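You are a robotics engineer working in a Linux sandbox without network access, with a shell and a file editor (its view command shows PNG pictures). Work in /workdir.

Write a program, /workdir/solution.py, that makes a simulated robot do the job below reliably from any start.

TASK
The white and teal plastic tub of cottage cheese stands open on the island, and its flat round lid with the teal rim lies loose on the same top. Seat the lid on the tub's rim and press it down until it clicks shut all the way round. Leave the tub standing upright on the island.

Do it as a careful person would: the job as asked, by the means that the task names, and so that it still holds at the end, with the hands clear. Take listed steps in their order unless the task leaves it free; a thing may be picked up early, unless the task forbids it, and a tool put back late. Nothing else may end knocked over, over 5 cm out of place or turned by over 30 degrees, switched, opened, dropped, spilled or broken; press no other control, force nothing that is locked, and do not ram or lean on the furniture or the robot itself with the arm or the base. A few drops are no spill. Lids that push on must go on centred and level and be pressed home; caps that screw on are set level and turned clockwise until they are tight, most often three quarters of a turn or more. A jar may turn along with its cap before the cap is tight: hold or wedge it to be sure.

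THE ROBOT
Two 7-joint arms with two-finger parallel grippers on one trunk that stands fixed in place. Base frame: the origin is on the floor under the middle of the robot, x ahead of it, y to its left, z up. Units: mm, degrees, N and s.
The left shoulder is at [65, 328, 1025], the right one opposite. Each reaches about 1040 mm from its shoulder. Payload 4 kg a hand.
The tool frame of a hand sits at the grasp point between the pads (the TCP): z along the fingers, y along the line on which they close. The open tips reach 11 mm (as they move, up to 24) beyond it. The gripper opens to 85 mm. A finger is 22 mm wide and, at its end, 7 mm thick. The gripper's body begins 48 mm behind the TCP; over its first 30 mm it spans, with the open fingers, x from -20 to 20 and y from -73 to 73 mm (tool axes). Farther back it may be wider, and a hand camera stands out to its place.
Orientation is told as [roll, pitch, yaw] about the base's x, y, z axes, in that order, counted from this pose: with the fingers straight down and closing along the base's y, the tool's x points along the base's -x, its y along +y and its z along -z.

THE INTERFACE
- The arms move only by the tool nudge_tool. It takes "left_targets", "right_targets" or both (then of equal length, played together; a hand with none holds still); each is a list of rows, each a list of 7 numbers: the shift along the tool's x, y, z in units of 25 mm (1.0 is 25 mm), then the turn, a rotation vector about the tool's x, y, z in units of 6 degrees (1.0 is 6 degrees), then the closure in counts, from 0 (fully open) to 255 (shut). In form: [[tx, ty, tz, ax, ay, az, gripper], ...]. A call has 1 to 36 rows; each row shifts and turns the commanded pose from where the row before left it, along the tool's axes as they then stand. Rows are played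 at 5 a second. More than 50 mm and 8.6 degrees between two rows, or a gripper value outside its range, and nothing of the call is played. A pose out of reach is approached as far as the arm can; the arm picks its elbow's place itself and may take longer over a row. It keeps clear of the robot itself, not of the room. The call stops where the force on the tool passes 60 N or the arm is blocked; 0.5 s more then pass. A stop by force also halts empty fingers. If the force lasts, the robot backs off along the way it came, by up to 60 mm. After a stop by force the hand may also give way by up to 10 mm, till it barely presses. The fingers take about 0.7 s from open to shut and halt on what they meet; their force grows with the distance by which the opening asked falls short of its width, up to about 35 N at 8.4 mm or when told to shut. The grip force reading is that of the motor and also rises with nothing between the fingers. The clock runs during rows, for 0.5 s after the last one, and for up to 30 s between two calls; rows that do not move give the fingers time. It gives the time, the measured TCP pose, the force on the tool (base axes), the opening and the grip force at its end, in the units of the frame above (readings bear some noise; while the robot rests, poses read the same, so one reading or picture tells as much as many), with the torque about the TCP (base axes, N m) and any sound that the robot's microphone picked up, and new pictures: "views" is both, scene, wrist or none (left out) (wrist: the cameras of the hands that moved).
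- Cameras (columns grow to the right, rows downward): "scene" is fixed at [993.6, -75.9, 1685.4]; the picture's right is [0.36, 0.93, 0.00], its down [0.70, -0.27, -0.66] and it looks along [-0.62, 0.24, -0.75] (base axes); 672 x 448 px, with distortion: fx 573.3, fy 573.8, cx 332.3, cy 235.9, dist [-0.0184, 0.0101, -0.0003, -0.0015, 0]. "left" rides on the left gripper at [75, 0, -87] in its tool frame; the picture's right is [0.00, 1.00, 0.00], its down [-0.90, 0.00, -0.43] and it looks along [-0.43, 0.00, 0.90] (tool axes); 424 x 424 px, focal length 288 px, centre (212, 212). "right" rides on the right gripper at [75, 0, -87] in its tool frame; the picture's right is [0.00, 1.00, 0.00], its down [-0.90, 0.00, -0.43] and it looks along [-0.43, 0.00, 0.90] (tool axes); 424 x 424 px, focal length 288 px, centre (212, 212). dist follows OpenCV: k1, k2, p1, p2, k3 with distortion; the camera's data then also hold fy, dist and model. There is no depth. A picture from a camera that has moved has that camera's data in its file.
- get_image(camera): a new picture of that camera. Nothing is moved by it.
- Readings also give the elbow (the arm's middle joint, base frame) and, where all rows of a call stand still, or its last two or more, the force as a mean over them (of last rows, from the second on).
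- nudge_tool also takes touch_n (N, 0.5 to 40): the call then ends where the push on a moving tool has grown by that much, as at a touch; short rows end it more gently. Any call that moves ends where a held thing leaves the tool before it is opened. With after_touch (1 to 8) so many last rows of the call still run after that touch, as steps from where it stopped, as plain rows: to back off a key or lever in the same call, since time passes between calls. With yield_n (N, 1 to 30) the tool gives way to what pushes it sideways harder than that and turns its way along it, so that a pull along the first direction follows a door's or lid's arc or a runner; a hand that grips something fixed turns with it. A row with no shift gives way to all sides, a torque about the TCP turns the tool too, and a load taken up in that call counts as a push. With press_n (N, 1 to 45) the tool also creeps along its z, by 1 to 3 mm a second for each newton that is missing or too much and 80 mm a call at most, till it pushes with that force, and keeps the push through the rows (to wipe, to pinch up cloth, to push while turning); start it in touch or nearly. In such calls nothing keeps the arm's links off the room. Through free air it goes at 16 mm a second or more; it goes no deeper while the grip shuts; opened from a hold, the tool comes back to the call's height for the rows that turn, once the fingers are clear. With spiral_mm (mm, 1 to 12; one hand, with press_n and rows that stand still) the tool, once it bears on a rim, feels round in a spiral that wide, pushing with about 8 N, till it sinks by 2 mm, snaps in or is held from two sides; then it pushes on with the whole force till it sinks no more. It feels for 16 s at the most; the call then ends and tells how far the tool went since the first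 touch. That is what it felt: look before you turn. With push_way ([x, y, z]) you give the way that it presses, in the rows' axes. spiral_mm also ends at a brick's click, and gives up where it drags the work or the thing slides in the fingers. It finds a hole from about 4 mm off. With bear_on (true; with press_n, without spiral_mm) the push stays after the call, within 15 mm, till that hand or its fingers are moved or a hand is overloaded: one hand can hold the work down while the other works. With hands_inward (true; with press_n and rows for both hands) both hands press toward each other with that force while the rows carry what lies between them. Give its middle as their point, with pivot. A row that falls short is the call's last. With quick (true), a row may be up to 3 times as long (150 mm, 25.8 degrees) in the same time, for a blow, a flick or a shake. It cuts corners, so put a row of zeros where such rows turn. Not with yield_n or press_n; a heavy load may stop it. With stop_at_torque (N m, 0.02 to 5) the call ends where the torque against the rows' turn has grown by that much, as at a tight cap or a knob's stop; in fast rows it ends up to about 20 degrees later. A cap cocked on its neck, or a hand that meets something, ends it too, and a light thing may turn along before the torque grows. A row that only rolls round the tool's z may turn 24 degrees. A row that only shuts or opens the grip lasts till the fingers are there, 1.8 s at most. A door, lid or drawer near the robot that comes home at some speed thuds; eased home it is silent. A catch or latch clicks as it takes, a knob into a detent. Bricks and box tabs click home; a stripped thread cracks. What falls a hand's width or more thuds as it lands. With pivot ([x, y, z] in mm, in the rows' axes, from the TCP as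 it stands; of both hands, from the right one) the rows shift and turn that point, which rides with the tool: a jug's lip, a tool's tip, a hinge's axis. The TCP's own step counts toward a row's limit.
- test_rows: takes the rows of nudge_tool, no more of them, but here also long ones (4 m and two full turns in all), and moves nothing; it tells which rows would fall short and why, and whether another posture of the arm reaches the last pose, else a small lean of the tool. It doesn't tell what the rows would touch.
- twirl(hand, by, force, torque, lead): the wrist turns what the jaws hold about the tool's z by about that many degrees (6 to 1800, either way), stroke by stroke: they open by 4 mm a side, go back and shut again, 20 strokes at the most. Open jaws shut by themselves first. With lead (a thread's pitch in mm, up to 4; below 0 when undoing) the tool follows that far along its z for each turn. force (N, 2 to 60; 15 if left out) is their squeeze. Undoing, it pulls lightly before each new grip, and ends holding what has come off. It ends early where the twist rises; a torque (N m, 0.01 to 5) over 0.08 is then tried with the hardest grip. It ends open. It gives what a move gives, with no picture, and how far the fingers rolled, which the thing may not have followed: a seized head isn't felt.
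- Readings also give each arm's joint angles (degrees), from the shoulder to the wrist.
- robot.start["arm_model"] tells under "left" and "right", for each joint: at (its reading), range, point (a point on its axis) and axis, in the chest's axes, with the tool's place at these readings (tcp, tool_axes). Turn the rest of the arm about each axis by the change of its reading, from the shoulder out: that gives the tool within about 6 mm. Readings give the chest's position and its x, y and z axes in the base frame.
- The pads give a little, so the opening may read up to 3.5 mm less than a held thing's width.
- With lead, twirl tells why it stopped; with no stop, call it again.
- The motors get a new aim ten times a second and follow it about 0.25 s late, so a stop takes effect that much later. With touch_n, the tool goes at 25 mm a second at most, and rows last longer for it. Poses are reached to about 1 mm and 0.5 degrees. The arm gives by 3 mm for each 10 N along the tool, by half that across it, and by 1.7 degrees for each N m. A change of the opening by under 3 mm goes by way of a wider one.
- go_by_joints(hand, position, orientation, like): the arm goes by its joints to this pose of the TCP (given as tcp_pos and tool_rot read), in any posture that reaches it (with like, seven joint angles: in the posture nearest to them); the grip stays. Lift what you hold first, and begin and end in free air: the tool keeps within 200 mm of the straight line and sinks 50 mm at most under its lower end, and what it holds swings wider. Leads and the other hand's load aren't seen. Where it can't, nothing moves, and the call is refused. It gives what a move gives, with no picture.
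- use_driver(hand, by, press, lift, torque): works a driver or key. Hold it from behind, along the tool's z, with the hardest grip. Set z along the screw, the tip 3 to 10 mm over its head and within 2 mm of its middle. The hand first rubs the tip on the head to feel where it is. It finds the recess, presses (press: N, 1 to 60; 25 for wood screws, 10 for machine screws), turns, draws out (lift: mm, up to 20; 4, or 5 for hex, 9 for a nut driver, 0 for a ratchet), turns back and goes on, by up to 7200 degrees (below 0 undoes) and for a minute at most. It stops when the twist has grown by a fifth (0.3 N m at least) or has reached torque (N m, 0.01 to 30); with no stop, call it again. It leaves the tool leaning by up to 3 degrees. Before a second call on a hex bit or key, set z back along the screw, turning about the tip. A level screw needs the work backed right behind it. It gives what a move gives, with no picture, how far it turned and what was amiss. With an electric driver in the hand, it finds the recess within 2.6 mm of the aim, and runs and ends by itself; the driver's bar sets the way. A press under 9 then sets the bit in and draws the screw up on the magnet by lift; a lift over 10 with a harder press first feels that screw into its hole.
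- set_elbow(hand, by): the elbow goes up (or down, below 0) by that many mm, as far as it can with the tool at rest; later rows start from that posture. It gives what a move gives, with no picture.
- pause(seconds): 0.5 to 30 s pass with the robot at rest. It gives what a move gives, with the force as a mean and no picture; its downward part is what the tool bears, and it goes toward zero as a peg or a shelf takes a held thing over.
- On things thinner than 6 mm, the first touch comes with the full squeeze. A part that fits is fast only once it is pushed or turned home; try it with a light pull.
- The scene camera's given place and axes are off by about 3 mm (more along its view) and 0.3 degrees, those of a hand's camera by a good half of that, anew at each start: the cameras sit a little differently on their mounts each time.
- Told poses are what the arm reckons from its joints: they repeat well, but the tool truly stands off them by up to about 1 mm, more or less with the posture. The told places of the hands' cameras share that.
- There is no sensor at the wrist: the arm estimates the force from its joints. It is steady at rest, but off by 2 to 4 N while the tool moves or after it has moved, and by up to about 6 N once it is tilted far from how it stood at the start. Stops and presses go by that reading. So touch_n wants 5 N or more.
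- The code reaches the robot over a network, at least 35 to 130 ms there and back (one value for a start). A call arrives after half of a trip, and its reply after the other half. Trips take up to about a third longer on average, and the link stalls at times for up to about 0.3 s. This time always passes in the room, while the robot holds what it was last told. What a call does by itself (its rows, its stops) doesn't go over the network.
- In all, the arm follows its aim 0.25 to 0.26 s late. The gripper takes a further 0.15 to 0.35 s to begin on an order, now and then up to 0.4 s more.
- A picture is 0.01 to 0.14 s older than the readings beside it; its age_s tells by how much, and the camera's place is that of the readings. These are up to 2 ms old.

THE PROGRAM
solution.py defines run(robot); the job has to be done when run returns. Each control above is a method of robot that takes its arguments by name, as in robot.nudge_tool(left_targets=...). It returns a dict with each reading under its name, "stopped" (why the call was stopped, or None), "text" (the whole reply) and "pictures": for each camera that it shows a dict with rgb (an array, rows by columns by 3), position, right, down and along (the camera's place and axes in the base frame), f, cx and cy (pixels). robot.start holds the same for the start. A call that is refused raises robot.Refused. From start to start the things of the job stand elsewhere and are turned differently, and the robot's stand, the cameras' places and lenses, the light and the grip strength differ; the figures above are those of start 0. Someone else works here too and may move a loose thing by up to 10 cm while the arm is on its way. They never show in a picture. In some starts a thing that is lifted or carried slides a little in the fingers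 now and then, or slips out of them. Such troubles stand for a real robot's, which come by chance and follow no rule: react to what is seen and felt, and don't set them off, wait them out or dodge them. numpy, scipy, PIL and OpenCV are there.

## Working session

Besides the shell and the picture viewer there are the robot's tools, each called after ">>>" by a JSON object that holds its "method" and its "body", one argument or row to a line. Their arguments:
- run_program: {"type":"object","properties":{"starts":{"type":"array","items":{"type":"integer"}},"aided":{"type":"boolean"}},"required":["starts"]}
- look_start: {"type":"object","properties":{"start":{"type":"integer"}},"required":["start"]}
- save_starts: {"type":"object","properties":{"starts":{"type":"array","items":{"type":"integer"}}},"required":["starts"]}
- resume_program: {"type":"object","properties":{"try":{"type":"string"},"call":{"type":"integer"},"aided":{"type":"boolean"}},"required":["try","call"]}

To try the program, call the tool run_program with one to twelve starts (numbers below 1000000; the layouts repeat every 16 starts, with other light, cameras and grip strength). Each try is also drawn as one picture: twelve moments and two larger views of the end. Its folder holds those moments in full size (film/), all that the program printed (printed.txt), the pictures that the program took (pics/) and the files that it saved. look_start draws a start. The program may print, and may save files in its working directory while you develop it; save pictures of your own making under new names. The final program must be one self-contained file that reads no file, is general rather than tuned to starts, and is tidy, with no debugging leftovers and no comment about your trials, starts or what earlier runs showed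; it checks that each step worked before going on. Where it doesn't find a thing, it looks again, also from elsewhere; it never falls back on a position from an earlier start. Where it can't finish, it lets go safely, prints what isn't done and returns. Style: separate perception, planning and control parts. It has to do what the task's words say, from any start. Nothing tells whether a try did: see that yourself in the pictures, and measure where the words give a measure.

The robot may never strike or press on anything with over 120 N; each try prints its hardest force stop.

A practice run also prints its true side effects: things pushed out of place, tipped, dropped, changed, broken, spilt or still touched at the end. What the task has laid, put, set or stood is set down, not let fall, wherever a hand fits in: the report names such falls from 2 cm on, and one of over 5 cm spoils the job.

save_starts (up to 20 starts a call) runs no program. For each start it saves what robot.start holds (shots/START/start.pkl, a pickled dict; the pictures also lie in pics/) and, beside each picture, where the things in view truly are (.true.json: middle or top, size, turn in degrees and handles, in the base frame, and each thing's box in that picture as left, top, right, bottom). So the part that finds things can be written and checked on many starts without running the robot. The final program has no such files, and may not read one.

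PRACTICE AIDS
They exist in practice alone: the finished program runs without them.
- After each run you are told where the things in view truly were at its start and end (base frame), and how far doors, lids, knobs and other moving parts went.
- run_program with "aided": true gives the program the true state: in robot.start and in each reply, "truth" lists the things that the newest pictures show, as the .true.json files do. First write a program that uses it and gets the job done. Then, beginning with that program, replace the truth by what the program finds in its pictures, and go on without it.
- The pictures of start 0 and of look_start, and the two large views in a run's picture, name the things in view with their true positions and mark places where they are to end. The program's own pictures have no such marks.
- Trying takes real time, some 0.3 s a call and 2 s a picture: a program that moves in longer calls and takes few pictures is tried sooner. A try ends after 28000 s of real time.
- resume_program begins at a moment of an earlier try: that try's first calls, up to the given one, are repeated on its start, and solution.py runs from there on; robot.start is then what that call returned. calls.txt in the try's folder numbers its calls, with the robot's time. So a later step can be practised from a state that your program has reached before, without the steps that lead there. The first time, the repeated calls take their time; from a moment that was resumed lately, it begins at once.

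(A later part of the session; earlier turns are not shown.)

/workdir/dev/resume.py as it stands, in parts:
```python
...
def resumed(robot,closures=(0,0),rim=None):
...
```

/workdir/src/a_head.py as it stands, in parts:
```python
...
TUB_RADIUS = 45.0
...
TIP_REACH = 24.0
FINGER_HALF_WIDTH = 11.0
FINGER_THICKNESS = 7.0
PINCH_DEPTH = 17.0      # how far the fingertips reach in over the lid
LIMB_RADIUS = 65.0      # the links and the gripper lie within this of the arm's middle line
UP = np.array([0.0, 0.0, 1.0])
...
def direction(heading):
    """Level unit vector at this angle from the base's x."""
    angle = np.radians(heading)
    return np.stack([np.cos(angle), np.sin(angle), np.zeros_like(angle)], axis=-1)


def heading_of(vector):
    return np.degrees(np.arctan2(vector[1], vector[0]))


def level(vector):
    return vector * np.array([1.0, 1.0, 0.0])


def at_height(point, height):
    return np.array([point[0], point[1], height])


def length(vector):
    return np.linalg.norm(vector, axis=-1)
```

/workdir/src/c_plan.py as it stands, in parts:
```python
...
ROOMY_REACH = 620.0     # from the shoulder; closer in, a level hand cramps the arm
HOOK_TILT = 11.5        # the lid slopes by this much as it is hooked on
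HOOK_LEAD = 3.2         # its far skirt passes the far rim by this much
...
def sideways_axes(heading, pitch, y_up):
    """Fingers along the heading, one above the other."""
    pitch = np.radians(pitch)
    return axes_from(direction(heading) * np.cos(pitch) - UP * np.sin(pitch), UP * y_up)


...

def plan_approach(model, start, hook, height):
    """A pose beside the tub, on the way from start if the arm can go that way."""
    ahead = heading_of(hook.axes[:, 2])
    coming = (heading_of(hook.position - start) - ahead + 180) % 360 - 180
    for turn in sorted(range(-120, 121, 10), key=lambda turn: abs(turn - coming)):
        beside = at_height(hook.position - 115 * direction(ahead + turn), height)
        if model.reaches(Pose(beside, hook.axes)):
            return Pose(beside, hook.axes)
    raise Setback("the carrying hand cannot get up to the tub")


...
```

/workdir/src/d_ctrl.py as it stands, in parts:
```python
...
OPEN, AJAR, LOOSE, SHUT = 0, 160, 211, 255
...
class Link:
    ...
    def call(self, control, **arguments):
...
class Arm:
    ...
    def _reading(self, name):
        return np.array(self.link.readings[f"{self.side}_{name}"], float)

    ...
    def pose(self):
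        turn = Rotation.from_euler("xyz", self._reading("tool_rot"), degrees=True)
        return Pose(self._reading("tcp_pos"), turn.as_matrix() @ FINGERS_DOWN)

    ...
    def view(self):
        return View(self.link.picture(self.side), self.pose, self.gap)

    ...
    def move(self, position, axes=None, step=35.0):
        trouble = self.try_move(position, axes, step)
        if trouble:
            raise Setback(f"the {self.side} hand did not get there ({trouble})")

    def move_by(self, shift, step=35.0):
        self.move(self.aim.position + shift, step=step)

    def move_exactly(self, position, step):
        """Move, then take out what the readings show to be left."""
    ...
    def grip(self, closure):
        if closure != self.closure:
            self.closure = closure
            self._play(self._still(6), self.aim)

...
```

```bash
cd /workdir && cat src/b_perc.py
```

```text
# ----------------------------------------------------------------------------
# Perception
# ----------------------------------------------------------------------------

Circle = namedtuple("Circle", "centre radius share")
Lid = namedtuple("Lid", "top face_up")
Edge = namedtuple("Edge", "inward offset first last")


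class View:
    """One picture with its camera, and the colour maps made from it."""

    def __init__(self, picture, tool=None, gap=FULL_GAP):
        self.origin = np.array(picture["position"], float)
        self.axes = np.array([picture[k] for k in ("right", "down", "along")], float)
        self.matrix = np.array([[picture["f"], 0, picture["cx"]],
                                [0, picture.get("fy", picture["f"]), picture["cy"]],
                                [0, 0, 1]], float)
        self.distortion = np.array(picture.get("dist", np.zeros(5)), float)
        rgb = np.asarray(picture["rgb"], np.float32)
        self.free = np.ones(rgb.shape[:2], np.float32)
        if tool is not None:
            self._mask_fingers(tool, gap)

        soft = cv2.GaussianBlur(rgb, (0, 0), 1.5)
        high, low = soft.max(axis=2), soft.min(axis=2)
        plain = (high - low < 0.3 * high) & (high > 40) & (self.free > 0)
        grey = np.median(soft[plain], axis=0) if plain.sum() > 500 else np.full(3, 100.0)
        balanced = cv2.GaussianBlur(rgb, (0, 0), 0.7) / grey.astype(np.float32)
        red, green, blue = cv2.split(balanced)
        self.red = red
        self.light = (red + green + blue) / 3
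        self.teal = (np.minimum(green, blue) - red) / (self.light + 0.2)
        self.brown = (red - np.minimum(green, blue)) / (self.light + 0.1)

    def _mask_fingers(self, tool, gap):
        position, axes = tool
        half = gap / 2
        tip = (13, half - 2, half + 12, TIP_REACH + 2 - 13 * (gap / FULL_GAP) ** 2)
        pad = (14, half - 2, half + 20, tip[3] - 42)
        knuckle = (21, half - 2, half + 36, tip[3] - 44)
        palm = (22, min(half, 10) - 2, 75, -64)
        for pair in ((tip, pad), (knuckle, palm), (palm, (40, -2, 40, -66))):
            for side in (-1, 1):
                corners = np.array([[sign * x, side * y, z] for x, inner, outer, z in pair
                                    for sign in (-1, 1) for y in (inner, outer)])
                pixels = self.project(position + corners @ axes.T)
                cv2.fillConvexPoly(self.free, cv2.convexHull(pixels.astype(np.int32)), 0)

    def mask_arm(self, joints):
        """Count what lies behind the arm through these points as hidden."""
        points = np.linspace(joints[:-1], joints[1:], 16).reshape(-1, 3)
        depths = (points - self.origin) @ self.axes[2]
        for pixel, depth in zip(self.project(points), depths):
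            if depth > LIMB_RADIUS:
                cv2.circle(self.free, pixel.astype(int).tolist(),
                           int(self.matrix[0, 0] * LIMB_RADIUS / depth), 0, cv2.FILLED)

    def project(self, points):
        local = (points - self.origin) @ self.axes.T
        depth = np.maximum(local[..., 2], 1.0)
        x, y = np.clip(local[..., 0] / depth, -4, 4), np.clip(local[..., 1] / depth, -4, 4)
        k1, k2, p1, p2, k3 = self.distortion
        r2 = np.minimum(x * x + y * y, 1.0)
        gain = 1 + r2 * (k1 + r2 * (k2 + r2 * k3))
        bent = np.stack([x * gain + 2 * p1 * x * y + p2 * (r2 + 2 * x * x),
                         y * gain + 2 * p2 * x * y + p1 * (r2 + 2 * y * y)], axis=-1)
        pixels = bent * self.matrix.diagonal()[:2] + self.matrix[:2, 2] - 0.5
        return np.where(local[..., 2:] > 1.0, pixels, -1000.0)

    def rays(self, pixels):
        flat = cv2.undistortPoints(pixels.reshape(-1, 1, 2) + 0.5, self.matrix, self.distortion)
        return np.column_stack([flat[:, 0], np.ones(len(flat))]) @ self.axes

    def sample(self, image, points):
        """Values of a map at a 2-D array of points; NaN where they are hidden."""
        pixels = self.project(points).astype(np.float32)
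        values = cv2.remap(image, pixels, None, cv2.INTER_LINEAR)
        seen = cv2.remap(self.free, pixels, None, cv2.INTER_LINEAR) > 0.99
        return np.where(seen, values, np.nan)

    def slide_to_height(self, point, height):
        """The point on the same line of sight at another height."""
        ray = point - self.origin
        return self.origin + ray * (height - self.origin[2]) / ray[2]

    def true_place(self, circle, radius):
        """Where a circle of known radius has to be to look like this one."""
        return self.origin + (circle.centre - self.origin) * radius / circle.radius


def ring_of(normal, count=72):
    """Unit vectors all round a normal."""
    first = np.cross([0.0, 1.0, 0.0], normal)
    first /= length(first)
    angles = np.linspace(0, 2 * np.pi, count, endpoint=False)
    return np.outer(np.cos(angles), first) + np.outer(np.sin(angles), np.cross(normal, first))


def fit_circle(view, image, centre, radius, reach, least_step, normal=UP, spokes=None):
    """Fit the circle, within reach of a guess, across which the map falls outward.

    The result's share tells how much of the whole round lies on it.
    """
    full = ring_of(normal)
    spokes = full if spokes is None else spokes
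    pixel = length(centre - view.origin) / view.matrix[0, 0]
    tolerance = max(0.5, 0.7 * pixel)
    random = np.random.default_rng(0)
    share = 0.0
    for span in (max(reach, 4 * pixel), 4 * pixel):
        radii = radius + np.arange(-span, span, pixel / 4)
        profiles = view.sample(image, centre + spokes[:, None] * radii[:, None])
        falls = np.nan_to_num(profiles[:, :-8] - profiles[:, 8:])
        peak = falls.max(axis=1)
        found = peak > least_step
        if found.sum() < 12:
            return None
        near = np.abs(np.arange(falls.shape[1]) - falls.argmax(axis=1)[:, None]) <= 6
        weights = (np.maximum(falls - peak[:, None] / 2, 0) * near)[found]
        offsets = spokes[found] * (weights @ radii[4:-4] / weights.sum(axis=1))[:, None]

        # |p - c| = r is linear in c and in r^2 - |c|^2.
        plane = full[[0, len(full) // 4]]
        points = offsets @ plane.T
        design = np.column_stack([2 * points, np.ones(len(points))])
        squares = (points ** 2).sum(axis=1)
        picks = random.integers(len(points), size=(150, 3))
        trials = (np.linalg.pinv(design[picks]) @ squares[picks][..., None])[..., 0]
        sizes = np.sqrt(np.abs(trials[:, 2] + (trials[:, :2] ** 2).sum(axis=1)))
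        misses = np.abs(length(points - trials[:, None, :2]) - sizes[:, None])
        misses[np.abs(sizes - radius) > span] = np.inf
        on = misses[np.minimum(misses, tolerance).sum(axis=1).argmin()] < tolerance
        for _ in range(2):
            if on.sum() < 12:
                return None
            best = np.linalg.lstsq(design[on], squares[on], rcond=None)[0]
            radius = np.sqrt(best[2] + best[:2] @ best[:2])
            on = np.abs(length(points - best[:2]) - radius) < tolerance
        centre = centre + best[:2] @ plane
        share = on.sum() / len(full)
    return Circle(centre, radius, share)


def share_above(view, image, centre, radius, threshold, normal=UP):
    """How much of the visible part of a ring exceeds a threshold."""
    values = view.sample(image, (centre + radius * ring_of(normal))[None])
    return (values > threshold).sum() / max(np.isfinite(values).sum(), 1)


def fit_label(view, guess, reach, normal=UP):
    """The white label inside the lid's teal ring, in the plane through the guess."""
    label = fit_circle(view, view.red, guess, LABEL_RADIUS, reach, 0.15, normal)
    if label is None or label.share < 0.4:
        return None
    inside, near, outside, far = (
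        share_above(view, view.teal, label.centre, k * label.radius, 0.15, normal)
        for k in (0.8, 1.1, 1.2, 1.3))
    if inside < 0.3 and near > 0.7 and far < 0.35:
        # Under glare the bead stands out more than the label's edge.
        return label._replace(radius=label.radius * LABEL_RADIUS / BEAD_RADIUS)
    return label if inside < 0.3 and outside > 0.7 else None


def find_lid(view):
    """The lid, lying level anywhere in this view, placed by its apparent size."""
    teal = ((view.teal > 0.25) & (view.free > 0)).astype(np.uint8)
    teal = cv2.morphologyEx(teal, cv2.MORPH_OPEN, np.ones((2, 2)))
    outlines = cv2.findContours(teal, cv2.RETR_EXTERNAL, cv2.CHAIN_APPROX_NONE)[0]
    for outline in sorted(outlines, key=len, reverse=True)[:8]:
        rays = view.rays(outline.astype(float))
        if len(outline) < 50 or rays[:, 2].max() > -0.3:
            continue
        middle, size = cv2.minEnclosingCircle((rays[:, :2] / -rays[:, 2:]).astype(np.float32))
        guess = view.origin + np.array([*middle, -1.0]) * LID_RADIUS / size
        label = fit_label(view, guess, 11.0)
        if label is not None:
            return Lid(view.true_place(label, LABEL_RADIUS) + UP * LABEL_DEPTH, True)
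        rim = fit_circle(view, view.teal, guess, LID_RADIUS, 6.0, 0.15)
        if rim is not None and rim.share > 0.55 and all(
                share_above(view, view.teal, rim.centre, r, 0.2) > 0.9 for r in (10, 25, 40)):
            return Lid(view.true_place(rim, LID_RADIUS), False)
    return None


def lid_lies_at(view, middle):
    """Whether the lid's teal ring shows there in a slanting view, within the camera's error."""
    tops = (middle + (LID_HEIGHT / 2 + offset) * UP for offset in range(-6, 7, 2))
    return any(share_above(view, view.teal, top, LID_RADIUS - 7, 0.15) > 0.6 for top in tops)


def pinched_lid(tool, droop):
    """The middle and the normal of a lid pinched at its edge, which droops by an angle."""
    position, axes = tool
    ahead, top = axes[:, 2], axes[:, 1] * np.sign(axes[2, 1])
    hinge = position + (TIP_REACH - PINCH_DEPTH + 2) * ahead - LID_HEIGHT / 2 * top
    cos, sin = np.cos(np.radians(droop)), np.sin(np.radians(droop))
    normal = cos * top + sin * ahead
    return hinge + (LID_RADIUS - 2) * (cos * ahead - sin * top) + LID_HEIGHT / 2 * normal, normal


def fit_droop(view, tool):
    """How far the pinched lid droops, by its outline in the same hand's view, or None."""
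    # The underside need not look teal, so the space within the skirt is bridged.
    teal = np.clip(view.teal / 0.11, 0, 2) * view.free
    within = cv2.morphologyEx((teal > 1.9).astype(np.uint8), cv2.MORPH_CLOSE, np.ones((1, 31)))
    evidence = (np.maximum(teal, 2 * within) - 1) * view.free
    best, best_score = None, 1000.0
    for droop in range(-24, 50):
        middle, normal = pinched_lid(tool, droop)
        ring = middle + LID_RADIUS * ring_of(normal, 36)
        for offset in range(-6, 7):
            rims = [ring + offset * UP + side * LID_HEIGHT / 2 * normal for side in (-1, 1)]
            hull = cv2.convexHull(np.rint(view.project(np.vstack(rims))).astype(np.int32))
            inside = cv2.fillConvexPoly(np.zeros(evidence.shape, np.uint8), hull, 1)
            score = evidence[inside > 0].sum()
            if score > best_score:
                best, best_score = droop, score
    return best


def tub_candidates(views, table, count=3):
    """Likely places of the tub's rim, best first, by its bright outline on the dark top."""
    xs, ys = np.meshgrid(np.arange(150, 1100, 8.0), np.arange(-700, 700, 8.0))
    places = np.column_stack([xs.ravel(), ys.ravel(), np.full(xs.size, table + TUB_HEIGHT)])
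    spokes = ring_of(UP, 20)
    total = np.zeros(len(places))
    for view in views:
        shrink = 1 - TUB_HEIGHT / max(view.origin[2] - table, 1.0)
        if shrink < 0.2:
            continue
        white = np.clip((view.light - 1.1) / 0.3, 0, 1) * (view.brown < 0.25)
        tub_like = cv2.GaussianBlur(np.maximum(white, view.teal > 0.3).astype(np.float32),
                                    (0, 0), 1.5)
        # The foot as it appears in the plane of the rim, and the outline round both.
        to_foot = level(view.origin - places) * (1 - shrink)
        foot_radius = TUB_FOOT_RADIUS * shrink
        on_foot = (to_foot @ spokes.T + foot_radius > TUB_RADIUS)[..., None]
        outline = places[:, None] + np.where(on_foot, to_foot[:, None] + foot_radius * spokes,
                                             TUB_RADIUS * spokes)
        core = places[:, None] + to_foot[:, None] * np.linspace(-0.1, 1, len(spokes))[:, None]
        inside, outside, middle = (view.sample(tub_like, points) for points in
                                   (outline - 6 * spokes, outline + 8 * spokes, core))
        score = np.nan_to_num(inside - outside - 0.25) + 0.5 * np.nan_to_num(middle - 0.7)
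        total += score.mean(axis=1)
    found = []
    while len(found) < count and total.max() > 0.15:
        found.append(places[total.argmax()])
        total[length(places - found[-1]) < 70] = 0
    return found


def fit_tub(view, guess, reach=20.0):
    """The middle of the open tub's rim, seen from above, at the guess's height."""
    rim = Circle(guess, TUB_RADIUS, 0.0)
    for span in (reach, 4.0):
        spokes = ring_of(UP)
        taper = (TUB_RADIUS - TUB_FOOT_RADIUS) / TUB_HEIGHT
        wall_hidden = (spokes - taper * UP) @ (view.origin - rim.centre) < TUB_RADIUS
        rim = fit_circle(view, view.light, rim.centre, TUB_RADIUS, span, 0.12,
                         spokes=spokes[wall_hidden])
        if rim is None:
            return None
    round_enough = rim.share > 0.55 * wall_hidden.mean() and abs(rim.radius - TUB_RADIUS) < 2.0
    white = share_above(view, view.light, rim.centre, TUB_RADIUS - 4, 1.1) > 0.7
    lid_like = any(share_above(view, view.teal, rim.centre, TUB_RADIUS + offset, 0.2) > 0.6
                   for offset in (-4, 5))
    return rim.centre if round_enough and white and not lid_like else None


def tub_emerged(before, after, rim, ahead):
    """Whether, between two views from one place, the tub came out from under the held lid."""
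    spokes = ring_of(UP, 36)
    radii = LID_RADIUS + np.arange(7, 31, 4)
    points = rim + spokes[spokes @ ahead > -0.8, None] * radii[:, None]
    was = before.sample(cv2.dilate(before.light, np.ones((3, 3))), points)
    now = after.sample(after.light, points)
    teal = np.maximum(*(view.sample(view.teal, points) for view in (before, after)))
    return ((now > 1.25) & (now > 1.2 * was) & (teal < 0.15)).sum() > 3


def find_edges(views, table, around, half_size, cell):
    """Straight edges of the island's top in a square round a point that lies on it.

    An edge is the line inward . p = offset; first and last bound the part seen,
    measured along UP x inward.
    """
    steps = np.arange(-half_size, half_size, cell)
    xs, ys = np.meshgrid(around[0] + steps, around[1] + steps)
    grid = np.stack([xs, ys, np.full_like(xs, table)], axis=-1)
    votes, seen = np.zeros(xs.shape), np.zeros(xs.shape)
    for view in views:
        floor = ((view.brown > 0.15) & (view.light < 1.2)) | (view.light < 0.5)
        stone = view.sample(1 - floor.astype(np.float32), grid)
        votes += np.nan_to_num(stone)
        seen += np.isfinite(stone)
    stone = np.where(seen > 0, votes / np.maximum(seen, 1), 0.5)
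    top = (cv2.GaussianBlur(stone, (0, 0), 4.0 / cell) > 0.52) & (seen > 0)
    labels = cv2.connectedComponents(top.astype(np.uint8))[1]
    nearby = labels[top & (length(level(grid - around)) < 120)]
    if len(nearby) == 0:
        return []
    top = labels == np.bincount(nearby).argmax()
    outline = max(cv2.findContours(top.astype(np.uint8), cv2.RETR_EXTERNAL,
                                   cv2.CHAIN_APPROX_NONE)[0], key=len)[:, 0]
    known = cv2.erode((seen > 0).astype(np.uint8), np.ones((7, 7)), borderValue=0) > 0
    border = grid[outline[:, 1], outline[:, 0]][known[outline[:, 1], outline[:, 0]]]

    edges = []
    normals = direction(np.arange(0.0, 180.0, 0.5))
    band = 1.0 + 1.5 * cell
    while len(border) * cell > 70 and len(edges) < 4:
        depths = np.sort(border @ normals.T, axis=0).T
        counts = np.array([np.searchsorted(d, d + band) - np.arange(len(d)) for d in depths])
        row, column = np.unravel_index(counts.argmax(), counts.shape)
        if counts.max() * cell < 70:
            break
        distance = np.abs(border @ normals[row] - depths[row, column] - band / 2)
        points, border = border[distance < band], border[distance > 4 * band]
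        middle = points.mean(axis=0)
        inward = np.array([*np.linalg.svd((points - middle)[:, :2], full_matrices=False)[2][1], 0])
        inward *= np.sign(((grid[top] - middle) @ inward).mean())
        if ((grid[top] - middle) @ inward < -25).mean() < 0.06:
            along = points @ np.cross(UP, inward)
            edges.append(Edge(inward, middle @ inward - cell / 2, along.min(), along.max()))
    return edges
```

```bash
cd /workdir && cat dev/t36.py; python3 dev/t36.py 'runs/07[4-7]_start*' 'runs/096_start*'
```

```text
import sys, json, glob, cv2, numpy as np
from multiprocessing import Pool
sys.path.insert(0,'/workdir'); import solution as S
cv2.setNumThreads(1)
def tool(d):
    ax=np.array([d['right'],d['down'],d['along']]); l=np.radians(25.4)
    z=ax[2]*np.cos(l)-ax[1]*np.sin(l); x=-ax[2]*np.sin(l)-ax[1]*np.cos(l)
    A=np.column_stack([x,ax[0],z]); return S.Pose(np.array(d['position'])-A@S.CAMERA_PLACE,A)
def load(f,gap=85):
    d=json.load(open(f[:-4]+'.json')); d['rgb']=cv2.imread(f)[...,::-1].copy(); return S.View(d,tool(d),gap),tool(d)
def one(run):
    fs=[f for f in sorted(glob.glob(run+'/pics/*.png')) if 'scene' not in f]
    T=[tool(json.load(open(f[:-4]+'.json'))) for f in fs]
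    side=[i for i,t in enumerate(T) if abs(t.axes[2,1])>.5 and t.position[2]<1075 and t.position[2]>1000]
    out=[]
    for i in side:
        if i+3>=len(fs) or i+2 in side: continue
        w=fs[i+1].split('_')[-1]
        if not all(fs[i+k].endswith(w) for k in (1,2,3)) or fs[i].endswith(w): continue
        ahead=S.direction(S.heading_of(T[i].axes[:,2])); left=np.cross(S.UP,ahead)
        g=S.pinched_lid(T[i],0)[0]; rim=None
        for j in range(i,max(i-12,0),-1):
            if fs[j].endswith(w):
                rim=S.fit_tub(load(fs[j])[0],S.at_height(g,1023))
                if rim is not None: break
        if rim is None: continue
        v,_=load(fs[i+2]); n=np.cos(.2)*S.UP+np.sin(.2)*ahead
        lab=S.fit_label(v,rim+9*S.UP,11,n)
        l=S.find_lid(load(fs[i+3])[0])
        if l is None or lab is None: out.append((run[-18:],None)); continue
        v3=load(fs[i+3])[0]
        off=v3.slide_to_height(l.top,1027.5)-rim; h=lab.centre-rim
        dr=S.fit_droop(load(fs[i],9)[0],T[i])
        out.append((run.split('/')[-1],*[round(float(x),1) for x in (off@ahead,off@left,h@ahead,h@left,v.true_place(lab,33.8)[2]-l.top[2],T[i].position[2],np.degrees(np.arcsin(-T[i].axes[2,2])),dr or 0,(S.pinched_lid(T[i],dr or 0)[0]-rim)@ahead,rim[0],rim[1],T[i].axes[2,1])]))
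    return out
if __name__=='__main__':
    runs=sorted(r for p in sys.argv[1:] for r in glob.glob(p))
    with Pool(2) as p: R=[x for r in p.map(one,runs) for x in r]
    print('run off_ahead off_left | hook_ahead hook_left hook-restz tcpz pitch droop model_ahead rimx rimy yup')
    for r in sorted((r for r in R if r[1] is not None),key=lambda r:r[1]): print(*r)
    print([r for r in R if r[1] is None])
run off_ahead off_left | hook_ahead hook_left hook-restz tcpz pitch droop model_ahead rimx rimy yup
076_start608035 -0.5 0.0 3.6 -0.1 6.1 1053.2 10.4 2.0 2.5 546.4 61.0 1.0
077_start668655 -0.4 -0.1 4.0 -0.6 7.3 1054.5 10.7 1.0 4.1 769.5 249.2 1.0
076_start211525 -0.3 -0.7 3.9 -0.1 7.7 1055.0 8.8 2.0 1.7 636.8 132.3 1.0
074_start598319 -0.2 -0.0 4.4 -0.2 7.3 1052.0 -0.7 12.0 4.1 769.6 250.7 1.0
074_start524259 -0.1 -0.0 3.9 -0.6 6.6 1054.5 10.2 -1.0 2.7 543.9 59.5 1.0
077_start772545 -0.1 0.1 4.3 0.2 6.2 1055.4 11.8 2.0 3.0 499.3 256.7 1.0
075_start912031 0.0 -0.5 3.9 -0.0 8.6 1054.6 9.4 1.0 1.6 769.1 251.0 1.0
075_start191559 0.1 -0.0 4.6 -0.6 8.9 1052.7 7.6 3.0 5.2 737.3 260.2 1.0
077_start647159 0.1 0.1 4.5 -0.6 8.8 1054.6 8.9 2.0 -0.4 739.0 262.3 1.0
074_start886433 0.2 -0.5 4.5 -0.3 6.9 1051.9 4.2 6.0 3.6 496.7 257.6 1.0
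076_start494512 0.2 -0.3 3.9 -0.3 9.2 1054.4 7.5 2.0 1.3 709.5 249.0 1.0
075_start917040 0.3 -0.1 3.4 -0.3 7.6 1055.5 9.3 2.0 1.4 707.2 248.3 1.0
096_start1 0.4 -0.2 3.7 0.5 7.1 1054.2 11.4 0.0 1.2 498.5 259.7 1.0
096_start11 0.4 -0.4 4.0 -0.6 8.8 1053.8 9.3 2.0 2.5 594.7 106.0 1.0
074_start941552 0.5 -0.0 3.7 1.0 6.0 1053.8 9.4 2.0 5.0 707.5 248.3 1.0
076_start431608 0.5 0.3 4.1 -0.8 6.6 1053.8 10.1 2.0 3.0 701.9 -66.8 1.0
077_start560685 0.6 -0.2 4.3 0.4 9.7 1054.0 8.5 0.0 3.0 689.5 118.3 1.0
077_start437668 0.7 -0.2 4.0 0.6 6.0 1054.1 9.7 3.0 4.0 772.2 224.7 1.0
074_start685678 1.0 -0.5 4.2 -1.1 7.6 1055.5 9.7 1.0 -1.4 802.3 261.1 1.0
075_start920058 1.1 0.2 3.5 0.8 4.9 1054.6 9.8 2.0 4.2 354.5 410.8 -1.0
074_start382004 1.3 -0.0 3.9 -0.4 6.4 1055.6 10.0 2.0 3.4 775.0 219.3 1.0
074_start176004 1.4 -0.5 4.2 0.0 6.6 1055.2 7.9 2.0 4.1 770.5 224.2 1.0
074_start499822 1.4 -0.2 4.3 0.1 7.2 1053.7 8.4 2.0 2.7 801.6 259.2 1.0
077_start372979 1.4 -0.5 4.3 -0.3 3.2 1054.5 10.4 1.0 1.9 544.1 59.1 1.0
077_start554549 1.5 -0.8 4.0 0.1 6.0 1055.3 8.8 2.0 1.6 638.8 130.2 1.0
096_start8 1.5 -0.2 4.0 -0.1 5.0 1054.5 9.4 -1.0 0.9 700.1 -67.9 -1.0
096_start15 1.6 -0.6 4.1 -0.0 8.2 1052.9 7.1 3.0 1.1 770.8 249.6 1.0
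076_start797083 1.7 0.7 4.3 0.2 4.8 1054.5 9.6 2.0 2.7 593.5 103.1 -1.0
096_start3 1.7 0.0 3.9 -0.4 5.2 1054.9 10.6 -1.0 -0.4 545.8 60.3 1.0
096_start0 1.8 -0.4 3.9 -0.3 4.7 1056.5 12.0 0.0 1.4 707.9 250.5 1.0
075_start913846 1.9 -0.1 4.3 0.9 5.2 1054.7 9.8 2.0 0.6 545.6 97.2 -1.0
074_start425930 2.0 -0.6 3.8 0.4 4.5 1054.1 9.4 1.0 5.7 449.0 395.4 1.0
075_start557948 2.1 -0.4 4.0 -0.2 8.2 1054.2 7.4 2.0 3.4 695.8 298.2 1.0
076_start320100 2.2 -0.2 4.2 0.2 7.4 1054.0 9.7 1.0 1.7 772.6 224.0 1.0
077_start853648 2.2 -0.5 4.0 -0.8 5.7 1054.5 9.8 2.0 1.7 708.9 249.3 1.0
077_start524098 2.6 -0.5 4.1 -0.6 4.3 1054.1 10.7 2.0 6.6 479.0 172.5 1.0
076_start753034 2.7 -0.5 4.2 -0.3 3.3 1054.8 10.3 1.0 -1.2 451.9 399.8 1.0
077_start764710 2.9 0.2 4.1 0.7 5.1 1055.9 10.7 1.0 6.9 544.1 93.1 1.0
096_start9 3.0 -0.2 4.8 -0.8 6.1 1053.6 8.6 4.0 3.8 778.3 -24.0 1.0
096_start12 3.2 -0.1 4.3 -0.3 5.1 1052.3 -12.0 25.0 5.0 694.5 303.0 1.0
077_start279708 3.3 -0.8 5.4 -0.9 5.5 1057.2 -11.7 27.0 1.1 697.2 304.1 1.0
075_start726253 3.5 0.1 3.8 0.6 5.9 1053.9 7.4 4.0 4.0 690.0 118.0 1.0
076_start931990 3.6 -0.4 4.7 0.2 3.2 1052.6 10.4 1.0 3.4 543.5 96.0 1.0
074_start719741 3.8 1.2 4.0 0.2 4.5 1053.8 11.5 1.0 7.4 689.4 119.5 1.0
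096_start10 4.5 -0.5 4.2 -0.5 4.5 1054.6 10.6 3.0 5.6 450.4 397.9 1.0
075_start89746 4.6 -1.0 4.4 -0.1 6.8 1054.1 9.4 3.0 3.0 479.4 176.3 1.0
075_start7832 4.8 0.4 5.1 0.3 6.0 1053.8 10.7 2.0 3.1 701.6 -67.1 1.0
074_start765259 5.0 -0.6 4.1 0.0 7.6 1054.4 8.4 1.0 4.7 593.4 104.5 1.0
096_start6 5.4 0.4 4.4 0.3 5.2 1053.6 10.4 1.0 6.0 543.4 93.3 1.0
075_start536825 5.5 -1.0 4.7 -1.0 8.8 1054.6 9.8 2.0 5.2 779.3 -20.0 1.0
075_start718267 5.8 -0.4 4.3 -0.2 5.0 1053.4 10.2 1.0 4.7 595.0 103.3 1.0
077_start258686 6.1 -1.0 4.3 0.1 7.5 1053.8 8.9 2.0 7.1 802.8 259.0 1.0
074_start869945 6.2 0.4 5.4 -1.2 6.3 1053.7 11.6 2.0 5.6 777.1 -21.3 1.0
076_start760263 7.4 0.3 4.2 0.5 7.9 1053.6 7.2 4.0 5.2 736.6 262.3 1.0
096_start2 7.9 -0.6 3.9 -0.3 5.3 1053.7 10.5 2.0 6.6 479.4 173.4 1.0
076_start795593 9.3 -0.8 4.6 -0.4 8.9 1053.3 9.1 4.0 3.3 778.6 -19.9 1.0
076_start192129 12.8 -10.7 4.1 0.1 8.1 1052.4 8.4 3.0 5.3 496.2 256.0 1.0
075_start328005 15.2 -2.0 4.6 0.9 6.7 1053.4 9.6 2.0 6.5 636.1 131.5 1.0
076_start765234 24.3 -3.1 4.2 0.6 5.5 1053.7 10.3 2.0 7.3 478.1 172.7 1.0
096_start258686 28.1 -6.7 4.2 -0.4 0.5 1054.1 8.7 2.0 7.8 802.9 258.8 1.0
[]
```

```bash
cd /workdir && cat dev/resume.py; cat dev/mk.sh; sed -n 50,70p runs/096_start258686/calls.txt | cut -c1-260; cat dev/x33.py; cat dev/logall.py
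```

```text
_MODEL={'left': {'at': [107.28, -12.4, 62.91, 74.83, 11.75, 110.46, 139.1], 'range': [[-175.0, 175.0], [-126.0, 126.0], [-175.0, 175.0], [2.0, 145.0], [-175.0, 175.0], [-117.0, 117.0], [-175.0, 175.0]], 'point': [[60.0, 330.0, -128.4], [65.1, 328.4, 0.0], [84.6, 369.7, 205.5], [93.6, 408.4, 412.2], [237.1, 276.5, 486.3], [312.2, 211.6, 523.4], [312.1, 211.3, 355.9]], 'axis': [[0.0, 0.0, -1.0], [0.9549, -0.2971, 0.0], [0.0638, 0.2051, 0.9767], [0.6931, 0.695, -0.1912], [0.7097, -0.6115, 0.35], [0.6529, 0.7574, -0.0005], [0.0001, -0.0007, -1.0]], 'slides': [False, False, False, False, False, False, False], 'tcp': [312.1, 211.2, 213.9], 'tool_axes': [[-1.0, -0.0023, -0.0001], [-0.0023, 1.0, -0.0007], [0.0001, -0.0007, -1.0]]}, 'right': {'at': [40.57, 14.82, -1.55, 67.9, 0.45, 97.22, 138.02], 'range': [[-175.0, 175.0], [-126.0, 126.0], [-175.0, 175.0], [2.0, 145.0], [-175.0, 175.0], [-117.0, 117.0], [-175.0, 175.0]], 'point': [[60.0, -330.0, -128.4], [63.5, -334.1, 0.0], [108.5, -303.9, 203.4], [145.1, -264.2, 406.8], [294.4, -121.1, 433.3], [372.4, -50.6, 446.7], [372.5, -50.5, 279.3]], 'axis': [[0.0, 0.0, 1.0], [-0.6504, 0.7596, 0.0], [-0.1943, -0.1663, -0.9667], [-0.67, 0.7423, 0.0069], [-0.7369, -0.664, -0.1269], [-0.6693, 0.743, -0.0008], [-0.0014, -0.0001, 1.0]], 'slides': [False, False, False, False, False, False, False], 'tcp': [372.7, -50.4, 137.2], 'tool_axes': [[-1.0, -0.0005, -0.0014], [-0.0005, 1.0, 0.0001], [0.0014, 0.0001, -1.0]]}}
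def resumed(robot,closures=(0,0),rim=None):
    job=Job.__new__(Job)
    robot.start.setdefault("arm_model",_MODEL)
    robot.start.setdefault("chest position",[0,-0.3,1025.])
    job.link=Link(robot)
    if "left_tcp_pos" not in robot.start or "right_tcp_pos" not in robot.start: job.link.call("pause",seconds=0.5)
    job.arms=[Arm(job.link,s) for s in("right","left")]
    for a,c in zip(job.arms,closures): a.closure=c
    job.hand_views=[];job.start_height=1160;job.overhead={a:a.pose.axes[2,2]<-0.3 for a in job.arms}
    job.table=914.;job.table_felt=True;job.rim=None if rim is None else np.array(rim,float);job.picked_at=None;job.hold_retried=False;job.watcher=job.arms[1];job.survey=[]
    return job
#!/bin/bash
# mk.sh [trace names] [extra file]
cd /workdir; cat src/a_head.py src/b_perc.py src/c_plan.py src/d_ctrl.py > solution.py
if [ -n "$1" ]; then echo "_TRACE='$1'.split()" >> solution.py; cat dev/dbg.py >> solution.py; fi
if [ -n "$2" ]; then cat $2 >> solution.py; fi
python3 -m py_compile solution.py
50 86.5 s get_image
51 88.8 s nudge_tool
52 88.8 s get_image
53 89.1 s get_image
54 90.8 s nudge_tool
55 90.9 s get_image
56 91.1 s get_image
57 92.7 s nudge_tool
58 92.8 s get_image
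59 95.1 s nudge_tool
60 99.1 s nudge_tool
61 100.4 s nudge_tool
62 101.5 s nudge_tool
63 105.4 s nudge_tool
64 106.2 s nudge_tool
65 106.2 s get_image
66 109.2 s nudge_tool
67 111.0 s nudge_tool
68 111.0 s get_image
69 112.4 s nudge_tool
70 114.5 s nudge_tool
def run(robot):
    job=resumed(robot,(LOOSE,OPEN),[803.,258.5,1023.]);arm=job.arms[1]
    top=np.array([802.5,258.,1027.8])
    axes=plan_fingertip(arm.model,[top+UP*50,*points_round(top)])
    arm.grip(SHUT)
    arm.move(top-fingertip_offset(axes)+25*UP,axes,step=20.)
    job.press_at(top);arm.lift_off(PRESS_FORCE,30.)
    print(arm.fingertip,[q for q in robot.get_image(camera='left')['truth'] if q['name']=='lid'])
_call=Link.call
def _logged(self,control,**a):
    r=_call(self,control,**a)
    T={q['name']:q for q in self.readings.get('truth',[])}
    q=T.get('lid');t=T.get('dairy tub')
    s='left' if 'left_targets' in a or a.get('hand')=='left' or a.get('camera')=='left' else 'right'
    print(f"{self.readings['t']:.1f}",control[:5],s[0],{k:v for k,v in a.items() if k in('press_n','touch_n','spiral_mm')},self.readings[s+'_tcp_pos'],self.readings[s+'_wrist_force'],'HEARD '+str(r['heard']) if r.get('heard') else '',q and (q['centre'],q['tilt'],q['foot_top_z']),t and (t['centre'][:2],t['tilt']),(r.get('stopped') or '')[28:60])
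    return r
Link.call=_logged
```

```bash
cd /workdir && cat > dev/x34.py <<'EOF'
def _say(job,tag):
    r=job.link.call("get_image",camera="left")
    T={q['name']:q for q in r['truth']}
    q=T.get('lid');t=T.get('dairy tub');arm=job.arms[0]
    ahead=direction(heading_of(arm.aim.axes[:,2]));left=np.cross(UP,ahead)
    d=np.array(q['centre'])-np.array(t['centre'] if t else job.rim)
    tip=arm.pose.position+TIP_REACH*arm.pose.axes[:,2]-np.array(t['centre'] if t else job.rim)
    print(tag,f"lid ahead {d@ahead:.1f} left {d@left:.1f} z {q['centre'][2]} tilt {q['tilt']} {q['foot_top_z']} | tub {t and (t['centre'],t['tilt'])} | tip ahead {tip@ahead:.1f} z {tip[2]+t['centre'][2]:.1f} gap {arm.gap} F {arm._reading('wrist_force')}",r.get('heard'))
def run(robot):
    job=resumed(robot,(SHUT,OPEN),[802.9,258.8,1023.]);arm=job.arms[0]
    _say(job,'hooked');arm.view()
    arm.grip(LOOSE)
    _say(job,'loose');arm.view()
    out = -arm.aim.axes[:, 2]
    out[2] = max(out[2], 0.16)
    for k in range(9):
        arm.move_by(4*out,step=2.0)
        _say(job,f'out {4*k+4}')
        if k in(3,5):arm.view()
    arm.move_by(45 * out, step=15.0)
    _say(job,'clear')
EOF
cat dev/resume.py dev/x34.py > dev/tmp_extra.py; dev/mk.sh " " dev/tmp_extra.py
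```

```text
(no output)
```

>>> {"method": "resume_program", "body": {
  "try": "096_start258686",
  "call": 58,
  "aided": true
}}

```text
start 258686: the program ran to its end; ended at 107 s after 27 calls; force stops 0; side effects: none; picture: runs/097_start258686/film.png
truly, at the start (base frame, mm): dairy tub middle [804.0, 260.0, 969.0], turned -49.0 degrees; lid middle [643.0, -64.0, 919.0], turned -45.0 degrees
truly, at the end (base frame, mm): dairy tub middle [804.0, 259.0, 969.0], turned -49.0 degrees; lid middle [907.0, 360.0, 929.0], turned -51.0 degrees
truly, parts that move: island cupboard right door turns from 0 (shut) to 95 (open) degrees: 0 at the start, 0 to 0 on the way, 0 at the end
hooked lid ahead 3.6 left -0.3 z 1032.0 tilt 11 [1018.0, 1047.0] | tub ([804.0, 260.0, 969.0], 0) | tip ahead -25.6 z 1040.4 gap 9.2 F [-3.4 -0.1  2.3] None
loose lid ahead 3.6 left -0.3 z 1031.0 tilt 13 [1015.0, 1048.0] | tub ([804.0, 260.0, 969.0], 0) | tip ahead -25.7 z 1043.5 gap 14.3 F [-3.6 -0.8  5.4] None
out 4 lid ahead 2.2 left -0.5 z 1032.0 tilt 12 [1017.0, 1047.0] | tub ([803.0, 258.0, 970.0], 2) | tip ahead -27.0 z 1042.7 gap 14.3 F [-2.2  0.3  4.6] None
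out 8 lid ahead 0.0 left 0.0 z 1033.0 tilt 9 [1020.0, 1046.0] | tub ([801.0, 257.0, 971.0], 4) | tip ahead -28.9 z 1042.5 gap 14.3 F [-2.1  0.2  3.4] None
out 12 lid ahead -1.4 left -0.1 z 1034.0 tilt 7 [1023.0, 1046.0] | tub ([799.0, 256.0, 972.0], 6) | tip ahead -30.6 z 1042.0 gap 14.3 F [-1.9  0.8  3.8] None
   >> TUB MOVED [799.0, 256.0, 972.0] [804. 259. 969.] 99.8
out 16 lid ahead 144.6 left 17.5 z 937.0 tilt 159 [912.0, 961.0] | tub ([804.0, 259.0, 969.0], 0) | tip ahead -40.7 z 1043.1 gap 14.8 F [-3.1  0.3  0.5] None
out 20 lid ahead 143.7 left 13.1 z 929.0 tilt 167 [910.0, 949.0] | tub ([804.0, 259.0, 969.0], 0) | tip ahead -44.2 z 1043.8 gap 14.8 F [-2.8  1.1  0.1] None
out 24 lid ahead 143.7 left 13.1 z 929.0 tilt 167 [910.0, 949.0] | tub ([804.0, 259.0, 969.0], 0) | tip ahead -48.1 z 1044.0 gap 14.8 F [-3.   0.1 -0.5] None
out 28 lid ahead 143.7 left 13.1 z 929.0 tilt 167 [910.0, 949.0] | tub ([804.0, 259.0, 969.0], 0) | tip ahead -51.9 z 1044.6 gap 14.8 F [-3.   0.5  0.2] None
out 32 lid ahead 143.7 left 13.1 z 929.0 tilt 167 [910.0, 949.0] | tub ([804.0, 259.0, 969.0], 0) | tip ahead -55.7 z 1045.2 gap 14.8 F [-1.9  0.7  0.2] None
out 36 lid ahead 143.7 left 13.1 z 929.0 tilt 167 [910.0, 949.0] | tub ([804.0, 259.0, 969.0], 0) | tip ahead -59.7 z 1046.6 gap 14.8 F [-2.   2.1 -0.4] None
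clear lid ahead 143.7 left 13.1 z 929.0 tilt 167 [910.0, 949.0] | tub ([804.0, 259.0, 969.0], 0) | tip ahead -104.7 z 1053.4 gap 14.8 F [-1.6  0.   0.2] None
```

```bash
cd /workdir && ls runs/097_start258686/pics | head -40; cat dev/show.py
```

```text
073_left.json
073_left.png
074_left.json
074_left.png
075_right.json
075_right.png
077_left.json
077_left.png
078_right.json
078_right.png
081_left.json
081_left.png
083_left.json
083_left.png
085_left.json
085_left.png
087_left.json
087_left.png
088_right.json
088_right.png
090_left.json
090_left.png
093_left.json
093_left.png
094_right.json
094_right.png
096_left.json
096_left.png
098_left.json
098_left.png
100_left.json
100_left.png
102_left.json
102_left.png
import sys,glob,cv2,numpy as np
# show.py out cols scale files...
out,cols,sc=sys.argv[1],int(sys.argv[2]),float(sys.argv[3])
ims=[]
for f in sys.argv[4:]:
    im=cv2.imread(f);im=cv2.resize(im,None,fx=sc,fy=sc,interpolation=cv2.INTER_CUBIC if sc>1 else cv2.INTER_AREA)
    cv2.putText(im,'/'.join(f.split('/')[-3:][::2]),(4,14),0,.45,(0,255,255),1);ims.append(im)
H=max(i.shape[0] for i in ims);W=max(i.shape[1] for i in ims)
ims=[np.pad(i,((0,H-i.shape[0]),(0,W-i.shape[1]),(0,0))) for i in ims]
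while len(ims)%cols: ims.append(ims[0]*0)
cv2.imwrite(out,np.vstack([np.hstack(ims[i:i+cols]) for i in range(0,len(ims),cols)]))
```

```bash
cd /workdir && R=runs/097_start258686/pics; python3 dev/show.py dev/v.png 3 1.2 $R/077_left.png $R/085_left.png $R/087_left.png $R/078_right.png $R/088_right.png $R/094_right.png
```

```text
(no output)
```

View /workdir/dev/v.png

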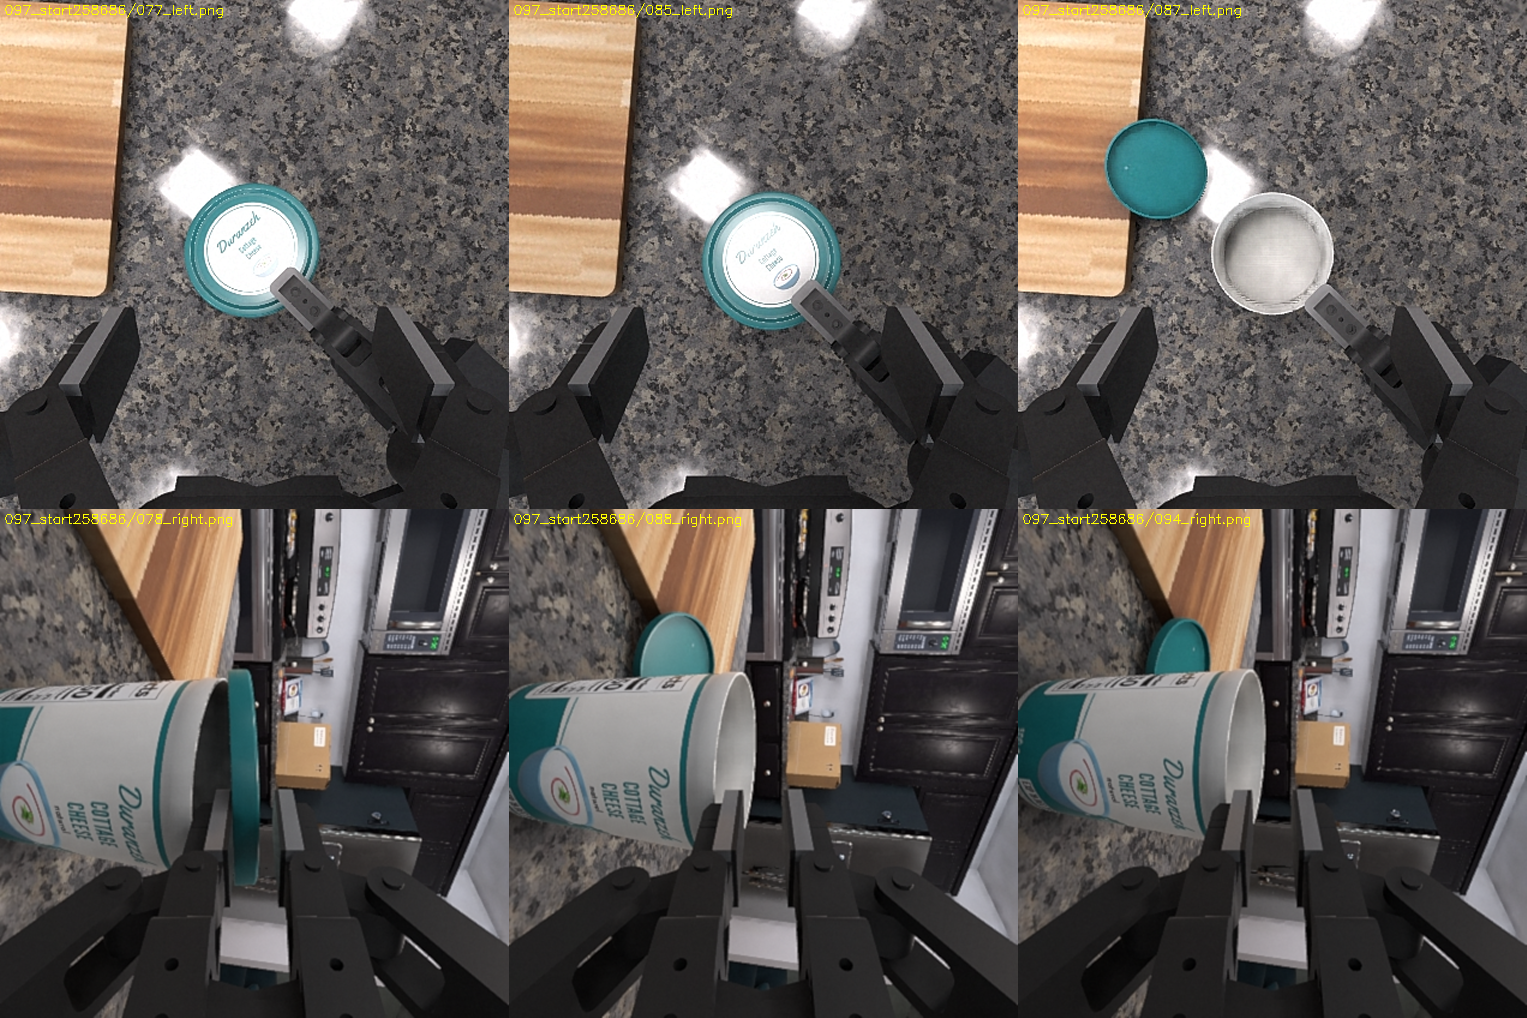

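```bash
cd /workdir && cat > dev/x35.py <<'EOF'
def run(robot):
    job=resumed(robot,(SHUT,OPEN),[804.,259.6,1023.3]);arm=job.arms[0]
    h=heading_of(arm.aim.axes[:,2]);ahead=direction(h)
    arm.move_by(20*UP,step=5.)
    axes=sideways_axes(h,0,arm.y_up)
    for d in (4,9,13,16,19,22,25,29):
        p=job.rim+(-45+d-TIP_REACH)*ahead+26*UP
        arm.move(p,axes,step=5.);arm.move_exactly(p,4.)
        z0=arm.pose.position[2];a0=arm.aim.position[2];f0=arm._reading('wrist_force')[2];log=[]
        for k in range(14):
            arm.move_by(-1.5*UP,step=1.5)
            f=arm._reading('wrist_force')[2]-f0;z=arm.pose.position[2]
            log.append((round(z-job.rim[2],1),round((z-z0)-(arm.aim.position[2]-a0),1),round(f,1)))
            if log[-1][1]>2.5:break
        print('d',d,'gap',arm.gap,'tip',round((arm.pose.position-job.rim)@ahead+TIP_REACH+45,1),[tuple(map(float,l)) for l in log[-6:]])
        arm.move(at_height(arm.aim.position,p[2]),step=5.)
EOF
cat dev/resume.py dev/x35.py > dev/tmp_extra.py; dev/mk.sh " " dev/tmp_extra.py
```

```text
(no output)
```

>>> {"method": "resume_program", "body": {
  "try": "096_start258686",
  "call": 58,
  "aided": true
}}

```text
start 258686: the program ran to its end; ended at 166 s after 86 calls; force stops 0; side effects: yoghurt tub/cap is still touched; picture: runs/098_start258686/film.png
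truly, at the start (base frame, mm): dairy tub middle [804.0, 260.0, 969.0], turned -49.0 degrees; lid middle [643.0, -64.0, 919.0], turned -45.0 degrees
truly, at the end (base frame, mm): dairy tub middle [804.0, 260.0, 969.0], turned -49.0 degrees; lid middle [816.0, 267.0, 1044.0], turned -53.0 degrees; large paddle board middle [972.0, 662.0, 922.0], turned -99.0 degrees
d 4 gap 9.2 tip 4.6 [(15.2, -0.3, -0.6), (14.1, 0.1, -0.4), (12.9, 0.4, -0.5), (12.4, 1.4, 1.2), (11.9, 2.4, 3.0), (11.8, 3.8, 3.6)]
d 9 gap 9.2 tip 9.0 [(23.5, 0.9, -0.1), (21.7, 0.6, 0.4), (20.0, 0.4, 0.7), (18.8, 0.7, 0.5), (18.1, 1.5, 3.0), (18.1, 3.0, 3.4)]
d 13 gap 9.2 tip 12.7 [(22.4, -0.2, 0.3), (20.9, -0.2, 0.6), (19.8, 0.2, 0.7), (18.9, 0.8, 1.6), (18.8, 2.2, 3.7), (18.8, 3.7, 4.7)]
d 16 gap 9.2 tip 15.6 [(23.5, 0.8, 0.1), (21.4, 0.2, 0.8), (19.9, 0.2, 1.4), (19.0, 0.8, 1.4), (19.0, 2.3, 3.5), (18.9, 3.7, 4.5)]
d 19 gap 9.2 tip 19.5 [(23.4, 0.2, 0.7), (21.7, 0.0, 1.5), (20.3, 0.1, 0.6), (19.1, 0.4, 0.5), (18.9, 1.7, 3.5), (18.9, 3.2, 4.5)]
d 22 gap 9.2 tip 21.8 [(22.2, -0.5, 0.7), (20.6, -0.6, 0.7), (19.6, -0.1, 1.4), (18.9, 0.7, 4.4), (18.9, 2.2, 5.0), (18.9, 3.7, 6.1)]
d 25 gap 9.2 tip 25.0 [(22.9, 0.0, -0.4), (21.6, 0.2, -1.0), (20.4, 0.5, -0.3), (19.1, 0.7, 0.1), (19.0, 2.1, 2.4), (19.0, 3.6, 3.2)]
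d 29 gap 9.2 tip 29.3 [(23.4, -0.1, -0.2), (22.3, 0.3, 0.0), (20.2, -0.3, -0.1), (18.9, -0.1, 0.3), (18.9, 1.4, 2.5), (18.9, 2.9, 3.1)]
```

```bash
cd /workdir && python3 - <<'EOF'
import re
p='src/a_head.py';s=open(p).read()
s=s.replace("""FINGER_THICKNESS = 7.0
""","""FINGER_THICKNESS = 7.0  # at its end
FINGER_BACK = 15.5      # its thickness farther back
""")
open(p,'w').write(s)
p='src/c_plan.py';s=open(p).read()
s=s.replace("HOOK_TILT = 11.5 ","HOOK_TILT = 13.0 ")
s=s.replace('''def plan_approach(model''','''def rise_to_clear_rim(tool, gap, rim):
    """How far the hand must rise so that its lower finger slides out without dragging the tub."""
    position, axes = tool
    ahead = axes[:, 2]
    to_rim = (length(level(rim - position)) - TUB_RADIUS) / length(level(ahead))
    underside = position[2] + to_rim * ahead[2] - gap / 2 - FINGER_BACK
    return max(rim[2] + 2.0 - underside, 0.0)


def plan_approach(model''')
open(p,'w').write(s)
p='src/d_ctrl.py';s=open(p).read()
s=s.replace('''        arm.grip(LOOSE)
        out = -arm.aim.axes[:, 2]
''','''        hooked = arm.pose
        arm.grip(LOOSE)
        arm.move_by(rise_to_clear_rim(hooked, arm.gap, self.rim) * UP, step=2.0)
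        out = -arm.aim.axes[:, 2]
''')
open(p,'w').write(s)
EOF
python3 - <<'EOF'
s=open('/workdir/dev/x34.py').read()
s=s[:s.index('def run')]+'''def run(robot):
    job=resumed(robot,(SHUT,OPEN),[802.9,258.8,1023.]);arm=job.arms[0]
    _say(job,'hooked')
    hooked = arm.pose
    arm.grip(LOOSE)
    _say(job,'loose')
    r=rise_to_clear_rim(hooked, arm.gap, job.rim)
    arm.move_by(r * UP, step=2.0)
    _say(job,f'rose {r:.1f}')
    out = -arm.aim.axes[:, 2]
    out[2] = max(out[2], 0.16)
    for k in range(8):
        arm.move_by(4*out,step=2.0)
        _say(job,f'out {4*k+4}')
    arm.move_by(45 * out, step=15.0)
    _say(job,'clear')
'''
open('/workdir/dev/x36.py','w').write(s)
EOF
cd /workdir; cat dev/resume.py dev/x36.py > dev/tmp_extra.py; dev/mk.sh " " dev/tmp_extra.py
```

```text
(no output)
```

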